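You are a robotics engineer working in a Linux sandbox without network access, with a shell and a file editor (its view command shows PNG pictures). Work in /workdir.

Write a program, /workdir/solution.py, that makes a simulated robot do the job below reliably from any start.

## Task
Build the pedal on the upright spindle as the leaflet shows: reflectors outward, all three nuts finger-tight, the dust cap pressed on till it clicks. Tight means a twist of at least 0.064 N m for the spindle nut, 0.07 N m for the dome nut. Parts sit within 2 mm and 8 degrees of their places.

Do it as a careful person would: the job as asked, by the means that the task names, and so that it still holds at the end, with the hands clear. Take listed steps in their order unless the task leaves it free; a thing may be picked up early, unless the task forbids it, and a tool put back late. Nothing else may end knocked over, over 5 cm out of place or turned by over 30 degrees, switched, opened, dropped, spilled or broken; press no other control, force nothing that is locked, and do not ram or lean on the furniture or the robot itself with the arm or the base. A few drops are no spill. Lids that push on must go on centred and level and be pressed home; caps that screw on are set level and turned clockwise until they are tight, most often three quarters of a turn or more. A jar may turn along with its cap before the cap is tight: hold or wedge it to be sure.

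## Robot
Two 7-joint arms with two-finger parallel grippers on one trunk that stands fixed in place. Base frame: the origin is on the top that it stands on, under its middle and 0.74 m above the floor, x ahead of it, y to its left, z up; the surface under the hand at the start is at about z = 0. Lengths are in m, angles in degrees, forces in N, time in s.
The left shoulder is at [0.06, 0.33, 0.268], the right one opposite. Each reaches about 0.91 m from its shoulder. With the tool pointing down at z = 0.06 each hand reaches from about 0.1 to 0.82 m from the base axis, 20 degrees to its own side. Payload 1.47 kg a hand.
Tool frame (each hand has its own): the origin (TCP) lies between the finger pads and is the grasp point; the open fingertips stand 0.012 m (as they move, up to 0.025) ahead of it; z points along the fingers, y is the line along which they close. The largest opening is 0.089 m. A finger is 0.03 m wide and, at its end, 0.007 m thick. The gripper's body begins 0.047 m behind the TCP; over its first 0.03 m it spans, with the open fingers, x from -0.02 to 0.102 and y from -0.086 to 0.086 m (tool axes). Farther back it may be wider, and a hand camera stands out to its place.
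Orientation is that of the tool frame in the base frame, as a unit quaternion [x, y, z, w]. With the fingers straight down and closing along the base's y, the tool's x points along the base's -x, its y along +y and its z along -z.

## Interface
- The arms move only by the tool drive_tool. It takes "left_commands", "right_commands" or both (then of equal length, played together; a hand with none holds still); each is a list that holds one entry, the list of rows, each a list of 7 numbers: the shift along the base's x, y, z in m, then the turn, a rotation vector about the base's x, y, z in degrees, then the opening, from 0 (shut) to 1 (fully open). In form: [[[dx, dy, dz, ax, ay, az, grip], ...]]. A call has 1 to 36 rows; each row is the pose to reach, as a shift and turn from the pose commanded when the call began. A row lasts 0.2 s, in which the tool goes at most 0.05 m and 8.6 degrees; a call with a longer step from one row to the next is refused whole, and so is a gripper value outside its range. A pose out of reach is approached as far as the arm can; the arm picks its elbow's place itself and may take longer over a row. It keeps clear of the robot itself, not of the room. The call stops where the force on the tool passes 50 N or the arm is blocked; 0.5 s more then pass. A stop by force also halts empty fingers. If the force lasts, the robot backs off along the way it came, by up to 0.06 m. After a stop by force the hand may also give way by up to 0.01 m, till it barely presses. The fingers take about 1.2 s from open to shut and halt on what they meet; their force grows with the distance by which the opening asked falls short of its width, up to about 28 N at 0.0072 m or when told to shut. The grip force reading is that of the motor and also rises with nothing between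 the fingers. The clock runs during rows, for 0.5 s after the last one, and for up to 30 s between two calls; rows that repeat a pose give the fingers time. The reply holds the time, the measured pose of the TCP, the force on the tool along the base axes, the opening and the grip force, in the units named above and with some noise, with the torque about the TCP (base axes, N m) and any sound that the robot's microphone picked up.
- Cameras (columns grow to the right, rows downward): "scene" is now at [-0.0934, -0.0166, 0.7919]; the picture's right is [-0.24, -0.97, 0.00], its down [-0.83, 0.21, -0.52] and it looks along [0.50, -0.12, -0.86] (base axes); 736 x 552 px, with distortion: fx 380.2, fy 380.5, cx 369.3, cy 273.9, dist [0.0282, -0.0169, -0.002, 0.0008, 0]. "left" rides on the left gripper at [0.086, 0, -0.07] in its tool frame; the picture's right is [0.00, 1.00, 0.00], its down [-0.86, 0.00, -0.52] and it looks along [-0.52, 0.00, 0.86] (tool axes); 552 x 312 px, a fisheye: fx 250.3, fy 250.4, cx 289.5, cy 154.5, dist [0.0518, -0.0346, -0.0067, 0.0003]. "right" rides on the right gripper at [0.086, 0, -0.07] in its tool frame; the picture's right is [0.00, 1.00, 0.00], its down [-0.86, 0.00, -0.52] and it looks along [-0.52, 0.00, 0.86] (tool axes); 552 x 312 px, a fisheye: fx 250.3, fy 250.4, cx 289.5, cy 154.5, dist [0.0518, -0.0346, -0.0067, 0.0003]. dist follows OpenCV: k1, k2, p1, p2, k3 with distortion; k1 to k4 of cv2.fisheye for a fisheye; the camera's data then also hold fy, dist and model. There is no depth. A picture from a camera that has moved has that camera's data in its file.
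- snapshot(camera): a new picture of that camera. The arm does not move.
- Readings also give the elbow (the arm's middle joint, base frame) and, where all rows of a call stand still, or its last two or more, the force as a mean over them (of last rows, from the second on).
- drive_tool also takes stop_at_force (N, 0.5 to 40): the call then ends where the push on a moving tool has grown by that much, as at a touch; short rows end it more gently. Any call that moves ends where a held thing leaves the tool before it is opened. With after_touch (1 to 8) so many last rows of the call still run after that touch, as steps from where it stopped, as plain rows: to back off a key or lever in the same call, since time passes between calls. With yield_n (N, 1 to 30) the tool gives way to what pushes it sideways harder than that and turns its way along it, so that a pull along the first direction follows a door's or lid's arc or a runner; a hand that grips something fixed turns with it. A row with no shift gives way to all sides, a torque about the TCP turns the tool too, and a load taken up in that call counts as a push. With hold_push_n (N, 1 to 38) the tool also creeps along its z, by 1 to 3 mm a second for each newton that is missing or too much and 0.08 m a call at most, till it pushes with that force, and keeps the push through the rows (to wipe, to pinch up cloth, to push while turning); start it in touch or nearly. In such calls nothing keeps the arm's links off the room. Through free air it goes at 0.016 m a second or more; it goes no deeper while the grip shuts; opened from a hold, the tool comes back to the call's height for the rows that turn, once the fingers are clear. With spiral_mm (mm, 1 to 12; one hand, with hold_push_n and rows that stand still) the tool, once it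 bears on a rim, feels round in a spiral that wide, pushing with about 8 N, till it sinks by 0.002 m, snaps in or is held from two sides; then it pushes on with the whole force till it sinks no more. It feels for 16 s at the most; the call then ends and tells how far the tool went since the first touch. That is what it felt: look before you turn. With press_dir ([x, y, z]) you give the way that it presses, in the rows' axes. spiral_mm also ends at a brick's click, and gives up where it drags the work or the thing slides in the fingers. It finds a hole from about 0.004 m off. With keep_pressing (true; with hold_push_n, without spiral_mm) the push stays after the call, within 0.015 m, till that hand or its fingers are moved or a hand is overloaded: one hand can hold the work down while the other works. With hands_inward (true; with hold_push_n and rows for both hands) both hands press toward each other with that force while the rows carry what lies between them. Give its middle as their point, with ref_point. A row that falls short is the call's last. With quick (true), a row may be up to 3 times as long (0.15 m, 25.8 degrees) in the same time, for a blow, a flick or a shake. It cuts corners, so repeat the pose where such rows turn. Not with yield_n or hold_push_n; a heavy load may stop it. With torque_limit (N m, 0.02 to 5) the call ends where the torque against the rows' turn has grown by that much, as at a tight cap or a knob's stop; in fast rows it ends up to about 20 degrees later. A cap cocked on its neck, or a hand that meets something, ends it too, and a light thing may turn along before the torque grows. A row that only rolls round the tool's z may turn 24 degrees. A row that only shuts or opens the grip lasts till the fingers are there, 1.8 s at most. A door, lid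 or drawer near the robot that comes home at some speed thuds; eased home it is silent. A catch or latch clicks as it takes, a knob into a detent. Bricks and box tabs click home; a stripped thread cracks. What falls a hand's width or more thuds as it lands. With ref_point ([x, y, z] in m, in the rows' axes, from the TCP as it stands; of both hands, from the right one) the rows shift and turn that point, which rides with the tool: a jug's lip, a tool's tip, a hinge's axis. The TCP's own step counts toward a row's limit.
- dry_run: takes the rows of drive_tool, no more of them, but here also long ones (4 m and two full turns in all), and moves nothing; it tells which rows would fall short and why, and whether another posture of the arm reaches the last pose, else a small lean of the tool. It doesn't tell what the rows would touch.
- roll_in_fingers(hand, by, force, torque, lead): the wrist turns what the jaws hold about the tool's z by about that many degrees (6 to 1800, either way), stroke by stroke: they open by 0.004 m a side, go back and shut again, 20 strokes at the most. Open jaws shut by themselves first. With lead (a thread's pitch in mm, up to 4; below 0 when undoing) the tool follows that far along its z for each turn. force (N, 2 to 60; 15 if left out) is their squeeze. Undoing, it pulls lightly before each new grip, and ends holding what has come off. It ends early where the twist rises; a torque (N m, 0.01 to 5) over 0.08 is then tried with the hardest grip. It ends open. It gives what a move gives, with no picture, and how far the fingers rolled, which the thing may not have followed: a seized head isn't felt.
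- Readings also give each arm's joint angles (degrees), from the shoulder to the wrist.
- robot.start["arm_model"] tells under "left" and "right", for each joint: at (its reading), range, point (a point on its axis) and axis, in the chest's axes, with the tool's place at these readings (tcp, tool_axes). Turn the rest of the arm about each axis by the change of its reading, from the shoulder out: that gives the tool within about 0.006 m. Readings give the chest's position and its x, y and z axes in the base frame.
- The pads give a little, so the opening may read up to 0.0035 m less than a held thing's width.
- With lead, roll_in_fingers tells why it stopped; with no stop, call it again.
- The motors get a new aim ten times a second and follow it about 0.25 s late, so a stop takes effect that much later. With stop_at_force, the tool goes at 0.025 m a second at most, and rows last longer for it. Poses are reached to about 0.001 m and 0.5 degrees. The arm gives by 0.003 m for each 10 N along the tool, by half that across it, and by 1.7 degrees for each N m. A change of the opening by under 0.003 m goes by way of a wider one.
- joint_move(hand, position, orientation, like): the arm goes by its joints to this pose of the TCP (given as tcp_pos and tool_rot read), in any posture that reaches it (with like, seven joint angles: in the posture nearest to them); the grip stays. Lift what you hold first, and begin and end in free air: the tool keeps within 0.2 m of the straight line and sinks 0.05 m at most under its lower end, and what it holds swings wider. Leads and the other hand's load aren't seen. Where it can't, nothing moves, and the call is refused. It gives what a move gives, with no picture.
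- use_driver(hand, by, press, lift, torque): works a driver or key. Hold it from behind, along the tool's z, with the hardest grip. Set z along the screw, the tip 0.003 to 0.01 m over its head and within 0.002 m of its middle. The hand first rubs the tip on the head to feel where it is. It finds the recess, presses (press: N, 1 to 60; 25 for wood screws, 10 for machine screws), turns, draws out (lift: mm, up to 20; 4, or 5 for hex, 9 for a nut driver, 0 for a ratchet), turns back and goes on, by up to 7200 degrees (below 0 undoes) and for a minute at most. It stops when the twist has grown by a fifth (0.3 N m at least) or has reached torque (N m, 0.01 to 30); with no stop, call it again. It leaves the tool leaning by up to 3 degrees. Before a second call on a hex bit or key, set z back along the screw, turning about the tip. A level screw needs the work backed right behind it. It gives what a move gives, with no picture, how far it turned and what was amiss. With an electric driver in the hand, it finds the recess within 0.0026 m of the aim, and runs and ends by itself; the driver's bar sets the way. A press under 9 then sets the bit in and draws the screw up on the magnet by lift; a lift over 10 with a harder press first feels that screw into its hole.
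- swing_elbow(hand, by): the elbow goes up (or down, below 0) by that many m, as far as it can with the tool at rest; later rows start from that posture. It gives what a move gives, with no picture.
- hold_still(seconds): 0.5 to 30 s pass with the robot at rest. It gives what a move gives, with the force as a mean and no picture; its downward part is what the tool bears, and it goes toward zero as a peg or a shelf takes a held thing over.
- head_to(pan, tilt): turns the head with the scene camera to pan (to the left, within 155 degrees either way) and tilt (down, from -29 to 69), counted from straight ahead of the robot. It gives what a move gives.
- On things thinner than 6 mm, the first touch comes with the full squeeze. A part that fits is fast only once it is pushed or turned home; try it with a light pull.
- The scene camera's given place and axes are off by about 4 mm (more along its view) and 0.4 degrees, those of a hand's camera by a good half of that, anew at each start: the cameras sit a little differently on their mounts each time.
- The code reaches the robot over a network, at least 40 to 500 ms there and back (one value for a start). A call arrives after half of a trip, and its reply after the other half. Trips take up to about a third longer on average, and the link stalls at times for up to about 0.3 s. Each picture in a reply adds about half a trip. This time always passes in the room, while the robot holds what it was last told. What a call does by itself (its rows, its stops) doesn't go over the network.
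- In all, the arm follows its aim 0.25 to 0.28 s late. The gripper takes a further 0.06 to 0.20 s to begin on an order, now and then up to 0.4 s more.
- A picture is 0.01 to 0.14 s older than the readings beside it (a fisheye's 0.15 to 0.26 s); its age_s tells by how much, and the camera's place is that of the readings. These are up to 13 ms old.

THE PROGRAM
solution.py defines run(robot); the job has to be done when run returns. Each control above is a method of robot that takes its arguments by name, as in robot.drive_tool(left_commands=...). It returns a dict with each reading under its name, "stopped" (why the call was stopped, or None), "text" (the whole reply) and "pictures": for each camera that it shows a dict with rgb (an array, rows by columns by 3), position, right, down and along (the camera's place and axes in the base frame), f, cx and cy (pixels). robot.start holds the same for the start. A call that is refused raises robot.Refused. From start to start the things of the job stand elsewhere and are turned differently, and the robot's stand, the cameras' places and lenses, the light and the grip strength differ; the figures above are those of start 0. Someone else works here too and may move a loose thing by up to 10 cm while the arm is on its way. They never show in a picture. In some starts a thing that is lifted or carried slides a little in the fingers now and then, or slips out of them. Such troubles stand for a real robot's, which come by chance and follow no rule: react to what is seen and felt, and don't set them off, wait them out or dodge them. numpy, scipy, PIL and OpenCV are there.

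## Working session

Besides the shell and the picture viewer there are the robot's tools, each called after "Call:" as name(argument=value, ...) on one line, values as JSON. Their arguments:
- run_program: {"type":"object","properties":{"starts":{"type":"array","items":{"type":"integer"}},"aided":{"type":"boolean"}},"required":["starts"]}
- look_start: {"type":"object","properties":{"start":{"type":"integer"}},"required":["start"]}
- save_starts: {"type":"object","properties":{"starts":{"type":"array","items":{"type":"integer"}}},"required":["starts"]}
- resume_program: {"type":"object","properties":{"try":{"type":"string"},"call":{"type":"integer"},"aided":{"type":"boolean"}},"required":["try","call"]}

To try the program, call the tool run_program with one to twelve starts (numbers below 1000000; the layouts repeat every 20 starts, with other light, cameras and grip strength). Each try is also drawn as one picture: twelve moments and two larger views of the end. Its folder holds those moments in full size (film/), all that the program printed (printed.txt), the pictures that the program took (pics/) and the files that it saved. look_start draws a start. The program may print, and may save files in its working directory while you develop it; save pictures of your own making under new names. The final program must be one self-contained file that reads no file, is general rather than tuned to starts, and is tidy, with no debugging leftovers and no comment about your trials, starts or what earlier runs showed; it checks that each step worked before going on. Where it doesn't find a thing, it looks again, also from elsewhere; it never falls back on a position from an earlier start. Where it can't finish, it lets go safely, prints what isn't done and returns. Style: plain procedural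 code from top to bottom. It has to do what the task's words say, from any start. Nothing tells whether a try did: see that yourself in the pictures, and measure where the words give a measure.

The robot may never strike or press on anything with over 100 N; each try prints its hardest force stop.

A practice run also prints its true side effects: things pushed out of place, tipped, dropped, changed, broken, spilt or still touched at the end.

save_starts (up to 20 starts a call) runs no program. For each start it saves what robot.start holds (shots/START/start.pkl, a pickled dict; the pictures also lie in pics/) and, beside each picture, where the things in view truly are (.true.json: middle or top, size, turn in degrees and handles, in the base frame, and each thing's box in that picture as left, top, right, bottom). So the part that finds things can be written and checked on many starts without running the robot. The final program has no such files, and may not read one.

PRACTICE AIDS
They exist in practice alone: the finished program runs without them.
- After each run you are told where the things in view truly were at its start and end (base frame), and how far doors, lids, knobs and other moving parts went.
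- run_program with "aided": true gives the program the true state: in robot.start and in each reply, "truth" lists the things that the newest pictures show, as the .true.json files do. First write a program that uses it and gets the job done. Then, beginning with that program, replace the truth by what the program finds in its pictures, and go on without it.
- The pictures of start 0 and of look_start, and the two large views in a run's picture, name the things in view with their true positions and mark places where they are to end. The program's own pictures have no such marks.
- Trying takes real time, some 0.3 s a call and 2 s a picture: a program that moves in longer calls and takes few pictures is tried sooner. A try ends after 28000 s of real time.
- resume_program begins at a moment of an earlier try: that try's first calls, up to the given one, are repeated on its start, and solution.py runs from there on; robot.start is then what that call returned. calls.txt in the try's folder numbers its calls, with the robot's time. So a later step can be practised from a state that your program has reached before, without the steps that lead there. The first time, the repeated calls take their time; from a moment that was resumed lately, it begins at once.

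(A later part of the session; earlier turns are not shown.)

View /workdir/runs/020_start0/film.png

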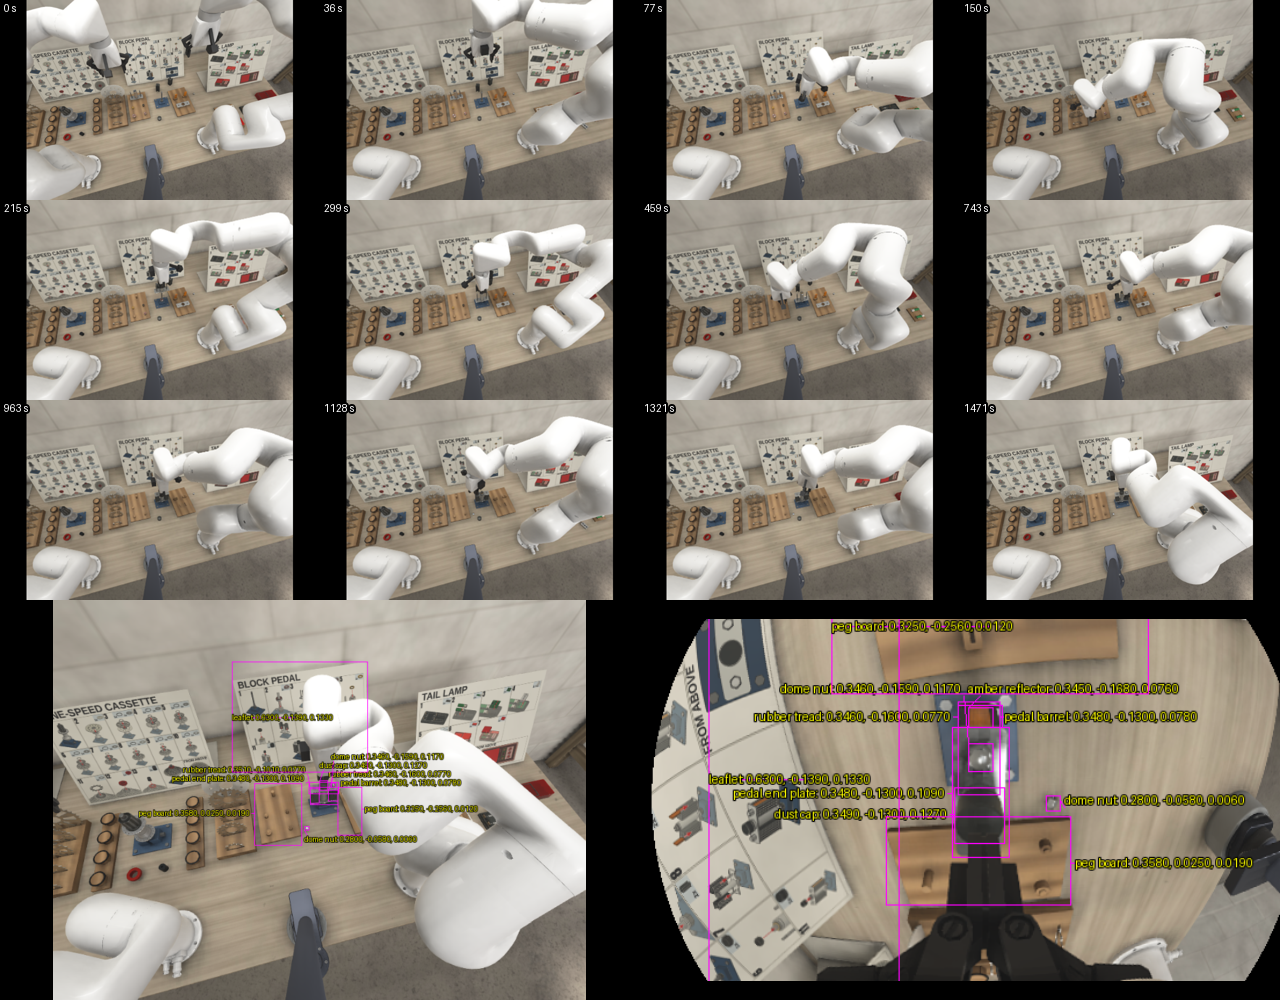

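```bash
cd /workdir; wc -l src/*.py; cat src/a_motion.py src/b_camera.py
```

```text
  224 src/a_motion.py
  153 src/b_camera.py
  201 src/c_shapes.py
  317 src/d_find.py
  235 src/e_room.py
  208 src/f_hand.py
  303 src/g_build.py
 1641 total
"""Builds the block pedal on its spindle with the right hand and that hand's camera.

Lengths are in mm and angles in degrees; they are converted where the robot is called.
A pose is a 4 x 4 matrix in the base frame.
"""
from functools import lru_cache
from itertools import product
from types import SimpleNamespace

import cv2
import numpy as np
from scipy import ndimage
from scipy.spatial import ConvexHull
from scipy.spatial.transform import Rotation

FULL_OPENING = 89.0
ROW_SHIFT, ROW_TURN, ROW_ROLL, MAX_ROWS = 45.0, 8.3, 22.0, 36
UP = np.array([0.0, 0.0, 1.0])

FELL_SHORT = "the hand fell short"

# aim and opening are what the hand was last told; held is the part that it carries.
arm = SimpleNamespace(robot=None, reading=None, aim=None, opening=FULL_OPENING, base=None, held=None)


class Trouble(Exception):
    """A step did not work."""


class Dropped(Trouble):
    """The held part has left the fingers."""


# ---------------------------------------------------------------- poses

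def shift(x=0.0, y=0.0, z=0.0):
    pose = np.eye(4)
    pose[:3, 3] = x, y, z
    return pose


def turn(x=0.0, y=0.0, z=0.0):
    """The pose of a rotation vector."""
    pose = np.eye(4)
    pose[:3, :3] = Rotation.from_rotvec([x, y, z], degrees=True).as_matrix()
    return pose


def apply(pose, points):
    return np.asarray(points, float) @ pose[:3, :3].T + pose[:3, 3]


def inverse(pose):
    return np.linalg.inv(pose)


def wrap(angle, period=360.0):
    return (angle + period / 2) % period - period / 2


def bearing(vector):
    return np.degrees(np.arctan2(vector[1], vector[0]))


def heading(angle):
    return np.array([np.cos(np.radians(angle)), np.sin(np.radians(angle)), 0.0])


def turn_between(start, end):
    return Rotation.from_matrix(end[:3, :3] @ start[:3, :3].T).as_rotvec(degrees=True)


def hand_pose(point, yaw, lean=0.0):
    """Fingers down with the camera looking along yaw; a lean points the fingers against that way."""
    return shift(*point) @ turn(z=yaw) @ turn(y=180 + lean)


def hand_yaw(pose):
    return bearing(pose[:3, 1]) - 90


def hand_lean(pose):
    return np.degrees(np.arctan2(-pose[:3, 2] @ heading(hand_yaw(pose)), -pose[2, 2]))


def about(point, move):
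    """The move made about a point instead of the origin."""
    return shift(*point) @ move @ shift(*-np.asarray(point, float))


# ---------------------------------------------------------------- moving the hand

def measured(hand="right"):
    pose = shift(*np.array(arm.reading[hand + "_tcp_pos"]) * 1000)
    pose[:3, :3] = Rotation.from_quat(arm.reading[hand + "_tool_rot"]).as_matrix()
    return pose


def gap():
    return arm.reading["right_opening"] * 1000


def between(start, end, step=ROW_SHIFT, angle=ROW_TURN):
    """Poses along the straight way from start to end."""
    way, spin = end[:3, 3] - start[:3, 3], turn_between(start, end)
    count = int(max(1, np.ceil(np.linalg.norm(way) / step), np.ceil(np.linalg.norm(spin) / angle)))
    poses = []
    for part in np.arange(1, count + 1) / count:
        pose = turn(*spin * part) @ start
        pose[:3, 3] = start[:3, 3] + way * part
        poses.append(pose)
    return poses


def rows_for(start, poses, openings):
    return [[*map(float, (pose[:3, 3] - start[:3, 3]) / 1000), *map(float, turn_between(start, pose)),
             float(np.clip(opening / FULL_OPENING, 0, 1))] for pose, opening in zip(poses, openings)]


def check_grip():
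    part = arm.held
    if part and (gap() < max(part.gap - 2.5, 0.4 * part.gap) or "left the tool" in (arm.reading["stopped"] or "")):
        arm.held = None
        raise Dropped(f"the {part.kind.name} slipped out of the fingers")


def nearest_on(path, pose):
    """The pose, moved onto the nearest point of a path of poses."""
    points = np.array([step[:3, 3] for step in path])
    ways = np.diff(points, axis=0)
    parts = (((pose[:3, 3] - points[:-1]) * ways).sum(1) / ((ways ** 2).sum(1) + 1e-9)).clip(0, 1)
    misses = points[:-1] + ways * parts[:, None] - pose[:3, 3]
    miss = min(misses, key=np.linalg.norm)
    return shift(*miss) @ pose if np.linalg.norm(miss) < 2.5 else pose


def drive(poses, openings=None, **options):
    """Plays the poses, one a row; returns why it stopped, or None."""
    openings = [arm.opening] * len(poses) if openings is None else openings
    first = 0
    while first < len(poses):
        last = first + 1
        while (last < min(len(poses), first + MAX_ROWS)
               and np.linalg.norm(turn_between(arm.aim, poses[last])) < 170):
            last += 1
        path = [arm.aim] + poses[first:last]
        rows = rows_for(arm.aim, path[1:], openings[first:last])
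        arm.reading = arm.robot.drive_tool(right_commands=[rows], **options)
        arm.aim, arm.opening, first = path[-1], openings[last - 1], last
        now, stop = measured(), arm.reading["stopped"]
        miss = now[:3, 3] - arm.aim[:3, 3]
        if "hold_push_n" in options:
            arm.aim = shift(*now[:3, 2] * (miss @ now[:3, 2])) @ arm.aim if not stop else now
        elif stop:
            arm.aim = nearest_on(path, now)
        elif np.linalg.norm(miss) > 6 or np.linalg.norm(turn_between(now, arm.aim)) > 3:
            arm.aim, stop = now, FELL_SHORT
        elif not options and np.linalg.norm((path[-1] - path[0])[:3, 3]) > 5:
            # The joints move in small steps, so one reading tells only a little about where the aim truly is.
            arm.aim = shift(*0.2 * miss) @ turn(*0.3 * turn_between(arm.aim, now)) @ arm.aim
        check_grip()
        if stop:
            return stop
    return None


def go(pose, step=ROW_SHIFT, **options):
    """Straight to the pose, through what should be free air."""
    stop = drive(between(arm.aim, pose, step), **options)
    if stop:
        raise Trouble(stop)


def rise(height, step=ROW_SHIFT):
    go(shift(z=height) @ arm.aim, step)


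def set_opening(opening):
    return drive([arm.aim], [opening])


def settle(goal, point, tolerance):
    """Goes to the goal and nudges the aim until a point of the tool frame is truly over or under its place there."""
    go(goal, 20)
    for _ in range(12):
        miss = (apply(goal, point) - apply(measured(), point)) * [1, 1, 0]
        if np.linalg.norm(miss) < tolerance:
            break
        go(shift(*0.7 * miss) @ arm.aim)


def feel_down(depth, force=4.0, step=4.0):
    """Lowers the hand by at most that depth; tells whether it touched something."""
    return drive(between(arm.aim, shift(z=-depth) @ arm.aim, step), stop_at_force=force) is not None


def press(force, rows=5, **options):
    """Pushes along the fingers with that force, as far as it goes."""
    return drive([arm.aim] * rows, hold_push_n=force, **options)


def wrist_roll_at(pose):
    """The last joint's reading to be expected there, within half a turn of its middle."""
    now = measured()
    swing = wrap(bearing(pose[:3, 3] - arm.base) - bearing(now[:3, 3] - arm.base))
    return wrap(arm.reading["right_joint angles"][6] + swing - hand_yaw(pose) + hand_yaw(now))


def way_across(start, end):
    """Poses from start to end that keep off the arm's own base and within the wrist's range."""
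    ends = [pose[:3, 3] - arm.base for pose in (start, end)]
    swing = wrap(bearing(ends[1]) - bearing(ends[0]))
    spin = swing - wrist_roll_at(end) + wrist_roll_at(start)
    leans = hand_lean(start), hand_lean(end)
    radii = [np.hypot(*point[:2]) for point in ends]
    length = np.linalg.norm([np.radians(swing) * max(radii), radii[1] - radii[0], ends[1][2] - ends[0][2]])
    count = int(max(1, np.ceil(length / 40), np.ceil(np.hypot(spin, leans[1] - leans[0]) / 8)))
    poses = []
    for part in np.arange(1, count) / count:
        point = heading(bearing(ends[0]) + swing * part) * (radii[0] + (radii[1] - radii[0]) * part)
        point[2] = ends[0][2] + (ends[1][2] - ends[0][2]) * part
        poses.append(hand_pose(arm.base + point, hand_yaw(start) + spin * part,
                               leans[0] + (leans[1] - leans[0]) * part))
    return poses + between(poses[-1] if poses else start, end)


# ---------------------------------------------------------------- the hand's shape

def tip_length(opening):
    """How far the fingertips stand ahead of the TCP."""
    return 25.0 - 13.0 * (max(opening - 12.0, 0.0) / 77.0) ** 2.2


def hand_boxes(opening):
    """Boxes (x range, y range, z range) round the fingers, knuckles, body, camera and wrist, in the tool frame."""
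    half, tip = opening / 2, tip_length(opening)
    boxes = []
    for side in (-1, 1):
        boxes += [((-16, 16), (side * half, side * (half + 7)), (tip - 40, tip)),
                  ((-8, 8), (side * half, side * (half + 14)), (tip - 40, tip - 13)),
                  ((-18, 18), (side * half, side * (half + 26)), (tip - 52, tip - 34)),
                  ((-18, 18), (side * half, side * (half * 0.65 + 58)), (-60, tip - 52))]
    return boxes + [((-38, 38), (-52, 52), (-150, -47)), ((38, 102), (-22, 22), (-110, -55)),
                    ((-62, -38), (-30, 30), (-130, -85)), ((-55, 55), (-55, 55), (-300, -150))]


def box_points(box, step):
    """Points on a box's faces."""
    axes = [np.linspace(low, high, int(abs(high - low) / step) + 2) for low, high in box]
    points = np.stack(np.meshgrid(*axes), -1).reshape(-1, 3)
    return points[np.isclose(points[..., None], box).any((1, 2))]


@lru_cache
def hand_points(opening):
    """Points all over the hand; those behind the fingers stand out a little, to be safe."""
    boxes = hand_boxes(opening)
    fingers = [box_points(box, 4) for box in boxes if box[2][1] > -5]
    return np.vstack(fingers + [box_points(box, 8) + 4 * UP for box in boxes if box[2][1] <= -5])


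# ---------------------------------------------------------------- the hand's camera

# mount and offset correct the camera's given place, in its own frame and in the base frame.
camera = SimpleNamespace(mount=np.eye(4), offset=np.zeros(3), table_colour=None)


def make_view(picture, tool, opening):
    """A picture with its camera's place as given, and the pose and opening of the hand that took it."""
    pose = shift(*np.array(picture["position"]) * 1000 - camera.offset)
    axes = np.array([picture["right"], picture["down"], picture["along"]]).T
    pose[:3, :3] = Rotation.from_matrix(axes).as_matrix()
    rgb = picture["rgb"].astype(np.float32)
    view = SimpleNamespace(rgb=rgb, pose=pose, tool=tool, opening=opening, dist=picture["dist"],
                           focal=np.array([picture["f"], picture["fy"]]),
                           centre=np.array([picture["cx"], picture["cy"]]))
    develop(view)
    return view


def develop(view):
    view.open_sight = open_sight(view)
    view.colour = colour_against_table(view)
    view.light = light_and_tint(view)
    view.grain = edge_directions(view)


def look():
    """A view from where the hand is, once it has come to rest."""
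    drive([arm.aim])
    return make_view(arm.robot.snapshot(camera="right")["pictures"]["right"], measured(), gap())


def eye(view):
    return (view.pose @ camera.mount)[:3, 3]


def project(view, points):
    """Where points of the base frame appear in the fisheye picture."""
    pose = view.pose @ camera.mount
    local = (points - pose[:3, 3]) @ pose[:3, :3]
    off_axis = np.maximum(np.hypot(local[..., 0], local[..., 1]), 1e-9)
    angle = np.minimum(np.arctan2(off_axis, local[..., 2]), 1.3)
    k, square = view.dist, angle * angle
    radius = angle * (1 + square * (k[0] + square * (k[1] + square * (k[2] + square * k[3]))))
    return local[..., :2] * (radius / off_axis)[..., None] * view.focal + view.centre


def sample(image, pixels, method=cv2.INTER_LINEAR):
    """The image's values at an array of pixels of any shape; zero outside of it."""
    count = pixels.size // 2
    padded = np.zeros((count // 256 + 1, 256, 2), np.float32)
    padded.reshape(-1, 2)[:count] = pixels.reshape(-1, 2)
    values = cv2.remap(image, padded, None, method).reshape(-1, *image.shape[2:])
    return values[:count].reshape(*pixels.shape[:-1], *image.shape[2:])


def open_sight(view):
    """1 for the pixels that show the room, 0 for the lens's rim and the fingers."""
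    mask = np.zeros(view.rgb.shape[:2], np.uint8)
    cv2.circle(mask, tuple(map(int, view.centre)), int(view.focal[0] * 1.06), 1, -1)
    mask[:2] = mask[-2:] = mask[:, :2] = mask[:, -2:] = 0
    fingers = np.zeros_like(mask)
    for box in hand_boxes(view.opening)[:8]:
        outline = cv2.convexHull(np.round(project(view, apply(view.tool, box_points(box, 12)))).astype(np.int32))
        cv2.fillConvexPoly(fingers, outline, 1)
    margin = 3 if camera.mount[:3, 3].any() else 17
    return (mask * (1 - cv2.dilate(fingers, np.ones((margin, margin), np.uint8)))).astype(np.float32)


def colour_against_table(view):
    """Lightness, warmth and greenness of each pixel, as logarithms that are zero on the bare table."""
    red, green, blue = np.log(cv2.GaussianBlur(view.rgb, (0, 0), 0.6) + 4).transpose(2, 0, 1)
    colour = np.stack([green, red - blue, green - (red + blue) / 2], -1)
    lit = colour[(view.open_sight > 0) & (green > 4.3)]
    if camera.table_colour is None:
        return colour
    table = lit[np.abs(lit[:, 1] - camera.table_colour[1]) < 0.05]
    lightness = np.median(table[:, 0]) if len(table) > 5000 else camera.table_colour[0]
    return colour - np.float32([lightness, *camera.table_colour[1:]])


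def learn_table_colour(views):
    """The commonest colour at table height is the table's."""
    spots = plane((100, -600), (450, 100), 5, 0)
    seen = np.vstack([sample(view.colour, project(view, spots))[sample(view.open_sight, project(view, spots)) > 0.99]
                      for view in views])
    counts, edges = np.histogram(seen[:, 1], np.arange(-0.5, 1.5, 0.02))
    commonest = edges[np.argmax(ndimage.gaussian_filter1d(counts, 1))] + 0.01
    camera.table_colour = np.median(seen[np.abs(seen[:, 1] - commonest) < 0.05], axis=0)
    for view in views:
        develop(view)


def light_and_tint(view):
    """Linear brightness, and two tints that are zero on the table whether it is lit or shaded."""
    red, green, blue = ((view.rgb / 150) ** 2.2).transpose(2, 0, 1)
    warmth = 0.25 if camera.table_colour is None else camera.table_colour[1]
    red, blue = red * np.exp(-1.1 * warmth), blue * np.exp(1.1 * warmth)
    channels = [(red + 2 * green + blue) / 4, 1.3 * (red - blue), green - (red + blue) / 2]
    return cv2.GaussianBlur(np.stack(channels, -1).astype(np.float32), (0, 0), 0.5)


def edge_directions(view):
    """The direction of the edge at each pixel as a doubled angle, of length 1 on a clear edge."""
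    smooth = cv2.GaussianBlur(view.light, (0, 0), 0.6)
    gain = 68 / (smooth[..., :1] + 0.02) ** 0.55
    across, down = (cv2.Sobel(smooth, cv2.CV_32F, *order) / 8 * gain for order in ((1, 0), (0, 1)))
    doubled = np.stack([(across ** 2 - down ** 2).sum(-1), (2 * across * down).sum(-1)], -1)
    strength = (across ** 2 + down ** 2).sum(-1, keepdims=True)
    rivals = cv2.GaussianBlur(strength, (0, 0), 1.5)[..., None]
    return 1.5 * doubled / (strength + rivals + 12) * view.open_sight[..., None]


def plane(low, high, step, z):
    xs, ys = np.arange(low[0], high[0], step), np.arange(low[1], high[1], step)
    return np.stack(np.broadcast_arrays(xs[:, None], ys[None, :], float(z)), -1)
```

```bash
cd /workdir; cat src/g_build.py
```

```text
# ---------------------------------------------------------------- the pedal

TUBE_TOP, ROD_TOP, TREAD_LENGTH, SLOT_MIDDLE = 119.5, 117.5, 62.0, 8.45
SEAT_HEIGHTS = {"large bearing": 36.0, "barrel": 36.0, "small bearing": 115.5, "washer": 120.7, "spindle nut": 122.6,
                "tread": 46.5, "reflector": 46.5, "end plate": 108.5, "dome nut": 111.0, "dust cap": 116.0}
SEAT_RADII = {"tread": ROD_RADIUS, "dome nut": ROD_RADIUS, "reflector": ROD_RADIUS + SLOT_MIDDLE}
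CARRY_HEIGHT = SPINDLE_TOP + 22
# For pushing a part down: the fingers' opening, how far outward of the part's middle they press, and the force.
PUSHES = {"small bearing": (10.5, 0, 10), "washer": (10.5, 0, 5), "tread": (8, 0, 10), "reflector": (0, 3.5, 8),
          "end plate": (23, 0, 10), "dust cap": (0, 0, 33)}


def seat_of(name, side=0):
    """Where a part belongs in the pedal's frame, whose x runs along the flange."""
    return turn(z=180 * side) @ shift(SEAT_RADII.get(name, 0.0), 0, SEAT_HEIGHTS[name])


def see_pedal(views):
    """Measures how the barrel has turned on the spindle and how it leans in its play."""
    shape = joined([(BARREL, seat_of("barrel"))] + [(part.kind.shape, part.seat) for part in room.built
                                                    if part.kind.name in ("tread", "end plate")])
    upright = shift(*room.stand[:3, 3])
    yaw = bearing(room.pedal[:3, 0])
    for turns in (np.arange(-6, 7, 2), np.arange(-90, 90, 3)):
        match, pose = best_match(views, shape, [upright @ turn(z=yaw + more) for more in turns], level_moves(1, 1))
        if match > 0.3:
            break
    room.pedal = fit(views, shape, lambda x, y, *lean: shift(x, y) @ about(upright[:3, 3] + 40 * UP, turn(*lean)) @ pose,
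                     [0.3, 0.3, 0.5, 0.5, 5], (3, 2, 1.5, 1.2))


def see_seat(sort, seat, count=2):
    """Looks for a part at its seat or stuck above it; returns how well it shows, how far it is raised and its pose."""
    views = views_of(apply(room.pedal @ seat, [0, 0, height_of(sort)]), count, 50)
    if room.built:
        see_pedal(views)
    place = room.pedal @ seat
    blockers = [planes for shape, pose in built_things() + [(STAND_DETAIL, room.stand)]
                if not np.allclose(pose, place) for planes in solids_at(shape, pose)]
    turns = np.arange(0, sort.rests[0].period, 10) if sort.rests[0].period in (60, 360) else [0]
    raises = np.outer(np.arange(-0.5, SPINDLE_TOP + 1 - seat[2, 3], 0.5), UP)
    rough = best_match(views, sort.shape, [place @ turn(z=yaw) for yaw in turns], raises, blockers)[1]
    pose = refit(views, sort.shape, rough, blockers, rise=1)
    return edge_match(views, sort.shape, pose, blockers=blockers)[0] / sort.usual_match, pose[2, 3] - place[2, 3], pose


# ---------------------------------------------------------------- putting a part on

def foot_of_held():
    return (measured() @ arm.held.in_hand)[:3, 3]


def carry_over(place, yaws):
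    """Brings the held part over a place, turned there by the handiest of the yaws; returns its bearing."""
    level = shift(*place[:2, 3], CARRY_HEIGHT) @ turn(z=bearing(place[:3, 0]))
    options = [SimpleNamespace(pose=level @ turn(z=yaw) @ inverse(arm.held.in_hand), yaw=yaw, cost=0) for yaw in yaws]
    best = safest(obstacles(), options, lambda option: gap(), 1)
    if best is None:
        raise Trouble(f"the hand can't bring the {arm.held.kind.name} to its place")
    travel(best.pose)
    see_held(look())
    return bearing(place[:3, 0]) + best.yaw


def holding_at(point, yaw):
    """The hand's pose that has the held part upright with its foot at the point."""
    return shift(*point) @ turn(z=yaw) @ inverse(arm.held.in_hand)


def come_over(entry, yaw):
    go(holding_at(entry + 8 * UP, yaw), 10)
    see_held(look())
    go(holding_at(entry + 2 * UP, yaw), 4)


def find_way_in(entry, yaw, depth=3.0, twists=(0,), tries=40):
    """Sets the held part's foot lightly on spots ever farther round the entry, till it sinks in by that depth."""
    for attempt in range(tries):
        aside = heading(137.5 * attempt) * 0.22 * np.sqrt(attempt)
        go(holding_at(entry + aside + 1.6 * UP, yaw + twists[attempt % len(twists)]))
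        feel_down(depth + 3, 2, 0.4)
        if foot_of_held()[2] < entry[2] - depth:
            return True
        rise(1.2)
        if attempt % 8 == 7:
            see_held(look())
    return False


def side_force():
    drive([arm.aim] * 3)
    return np.array(arm.reading["right_mean force"]) * [1, 1, 0]


def slide_down(end):
    """Lowers the held part till its foot is at end or it sticks, and gives way to the side where it binds."""
    for _ in range(6):
        left = foot_of_held()[2] - end
        if left < 1:
            return
        if feel_down(left - 4, 5, 3) if left > 7 else feel_down(left, 4, 0.6):
            if foot_of_held()[2] < end + 3:
                return
            go(shift(*0.15 * side_force() + UP) @ arm.aim)


def enter(entry, yaw, **options):
    come_over(entry, yaw)
    if not find_way_in(entry, yaw, **options):
        raise Trouble(f"the {arm.held.kind.name} finds no way on")


def leave_on():
    """Lets go of the held part and lifts the hand clear."""
    let_go()
    rise(max(5.0, SPINDLE_TOP + 15 + tip_length(arm.opening) - arm.aim[2, 3]), 10)


def push_down(sort, seat):
    """Presses on a part that is stuck above its seat, with the fingertips on both sides of what it slides on."""
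    opening, outward, force = PUSHES[sort.name]
    top = apply(room.pedal @ seat, [outward, 0, height_of(sort)])
    yaws = bearing(room.pedal[:3, 0]) + np.array(ALONG if sort.name == "reflector" else ACROSS)
    set_opening(opening)
    travel(min((hover(obstacles(), hand_pose(top + UP * (SPINDLE_TOP + 70 - top[2]), yaw), opening) for yaw in yaws), key=wrist_cost))
    feel_down(arm.aim[2, 3] - tip_length(opening) - top[2], 3, 1.5)
    press(force, 10)
    rise(SPINDLE_TOP + 40 - arm.aim[2, 3] + tip_length(opening), 10)


def accept(sort, seat):
    """Checks that the part is at its seat, pushes it there if need be, and counts it as built."""
    for _ in range(3):
        match, raised, pose = see_seat(sort, seat)
        if raised < 1.2 or sort.name not in PUSHES:
            break
        push_down(sort, seat)
    room.built.append(SimpleNamespace(kind=sort, seat=seat, pose=pose))


def thread_on_spindle(name, yaws):
    """Fetches a part and brings it onto the spindle's tip; returns its bearing."""
    fetch(name)
    yaw = carry_over(room.stand @ turn(z=90), yaws)
    enter(room.stand[:3, 3] + UP * SPINDLE_TOP, yaw)
    go(holding_at([*room.stand[:2, 3], foot_of_held()[2]], yaw))
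    return yaw


# ---------------------------------------------------------------- the steps

def fit_large_bearing(seat):
    thread_on_spindle("large bearing", ALL_ROUND)
    slide_down(68)
    leave_on()


def fit_barrel(seat):
    yaw = thread_on_spindle("barrel", ACROSS)
    slide_down(seat[2, 3])
    settle(holding_at([*room.stand[:2, 3], foot_of_held()[2] + 0.3], yaw), apply(arm.held.in_hand, [0, 0, 70]), 0.3)
    room.pedal = shift(*room.stand[:3, 3]) @ turn(z=yaw)
    leave_on()


def fit_small_bearing(seat):
    yaw = thread_on_spindle("small bearing", ALL_ROUND)
    slide_down(TUBE_TOP + 2)
    find_way_in((apply(room.pedal, UP * TUBE_TOP) + apply(room.stand, UP * TUBE_TOP)) / 2, yaw, 0.8, tries=6)
    leave_on()


def fit_washer(seat):
    thread_on_spindle("washer", ALL_ROUND)
    slide_down(124)
    leave_on()


def fit_spindle_nut(seat):
    fetch("spindle nut")
    come_over(room.stand[:3, 3] + UP * SPINDLE_TOP, carry_over(room.stand, ALL_ROUND))
    feel_down(5, 2.5, 0.4)
    arm.held = None
    for _ in range(5):
        arm.reading = arm.robot.roll_in_fingers(hand="right", by=1800, lead=1.25, force=15, torque=0.12)
        arm.aim, arm.opening = measured(), gap()
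        if arm.reading["stopped"]:
            break
    rise(25, 10)


def fit_tread(seat):
    fetch("tread")
    place = room.pedal @ seat
    enter(apply(place, [0, 0, ROD_TOP - seat[2, 3]]), carry_over(place, [0]))
    slide_down(seat[2, 3])
    leave_on()


def fit_reflector(seat):
    tread = next(part for part in room.built if part.kind.shape is TREAD and part.seat[0, 3] * seat[0, 3] > 0)
    place = see_seat(tread.kind, tread.seat, 3)[2] @ shift(SLOT_MIDDLE)
    fetch("reflector")
    enter(apply(place, [0, 0, TREAD_LENGTH]), carry_over(place, ACROSS))
    tips = apply(measured(), [0, 0, tip_length(0)])[2]
    slide_down(foot_of_held()[2] - (tips - ROD_TOP - 1.5))
    leave_on()


def fit_end_plate(seat):
    fetch("end plate")
    place = room.pedal @ seat
    enter(apply(room.pedal, [0, 0, TUBE_TOP]), carry_over(place, ACROSS), depth=4.5, twists=(0, 0.8, -0.8))
    slide_down(seat[2, 3])
    leave_on()


def fit_dome_nut(seat):
    place = room.pedal @ seat
    outward = bearing(place[:3, 0])
    middle, offset = min([(outward, 8), (outward + 180, -8)],
                         key=lambda way: abs(wrist_roll_at(hand_pose(place[:3, 3], way[0]))))
    part = fetch("dome nut", offset)
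    start = middle + 60 - outward - hand_yaw(inverse(part.in_hand))
    come_over(apply(place, [0, 0, ROD_TOP - seat[2, 3]]), carry_over(place, [start]))
    feel_down(5, 2.5, 0.4)
    axis, arm.held = np.array([*apply(place, UP * 6)[:2], foot_of_held()[2] + 6]), None
    for stroke in range(34):
        sweep = [about(axis, turn(z=-angle)) @ arm.aim for angle in np.arange(8, 121, 8)]
        stop = drive(sweep, torque_limit=0.12, **({"hold_push_n": 2} if stroke < 1 else {}))
        note_stroke(stroke, stop, axis)
        if stop:
            break
        set_opening(16)
        axis[2] = max(axis[2] - 0.27, seat[2, 3] + 5.5)
        drive([hand_pose(axis, middle + angle) @ shift(*-part.grip.point) for angle in np.arange(-52, 61, 8)])
        set_opening(0)
    set_opening(16)
    rise(30, 10)


def note_stroke(*values):
    pass


def fit_dust_cap(seat):
    fetch("dust cap")
    across = -hand_yaw(inverse(arm.held.in_hand))
    come_over(apply(room.pedal, [0, 0, SPINDLE_TOP]), carry_over(room.pedal, [across, across + 180]))
    feel_down(18, 3, 1)
    leave_on()
    push_down(KINDS["dust cap"], seat)


STEPS = [("large bearing", 0, fit_large_bearing), ("barrel", 0, fit_barrel), ("small bearing", 0, fit_small_bearing),
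         ("washer", 0, fit_washer), ("spindle nut", 0, fit_spindle_nut), ("tread", 0, fit_tread), ("tread", 1, fit_tread),
         ("reflector", 0, fit_reflector), ("reflector", 1, fit_reflector), ("end plate", 0, fit_end_plate),
         ("dome nut", 0, fit_dome_nut), ("dome nut", 1, fit_dome_nut), ("dust cap", 0, fit_dust_cap)]


def take_stock():
    """Finds the loose parts anew, after one has fallen among them."""
    set_opening(FULL_OPENING)
    views = views_from_above(SURVEY)
    room.parts = [part for part in room.parts
                  if edge_match(nearest_views(views, middle_of(part), 7), part.kind.shape, part.pose)[0]
                  > 0.6 * part.kind.usual_match]
    find_parts(views, SEARCH_LOW, SEARCH_HIGH, KINDS.values())
    room.clutter = map_clutter(views)


def carry_out(name, side, step):
    for _ in range(4):
        try:
            step(seat_of(name, side))
            return accept(KINDS[name], seat_of(name, side))
        except Dropped as why:
            print(f"Trying again: {why}.")
            take_stock()
    raise Trouble(f"the {name} keeps falling")


def park_left_hand():
    start = measured("left")
    poses = between(start, hand_pose([250, 450, 350], 30))
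    arm.reading = arm.robot.drive_tool(left_commands=[rows_for(start, poses, [FULL_OPENING] * len(poses))])


def run(robot):
    arm.robot, arm.reading, arm.held = robot, robot.start, None
    arm.aim, arm.opening = measured(), FULL_OPENING
    arm.base = np.array(robot.start["arm_model"]["right"]["point"][0]) * 1000
    park_left_hand()
    survey()
    clear_round_spindle()
    for name, side, step in STEPS:
        try:
            carry_out(name, side, step)
        except Trouble as why:
            print(f"Not done: {name}: {why}.")
            return
```

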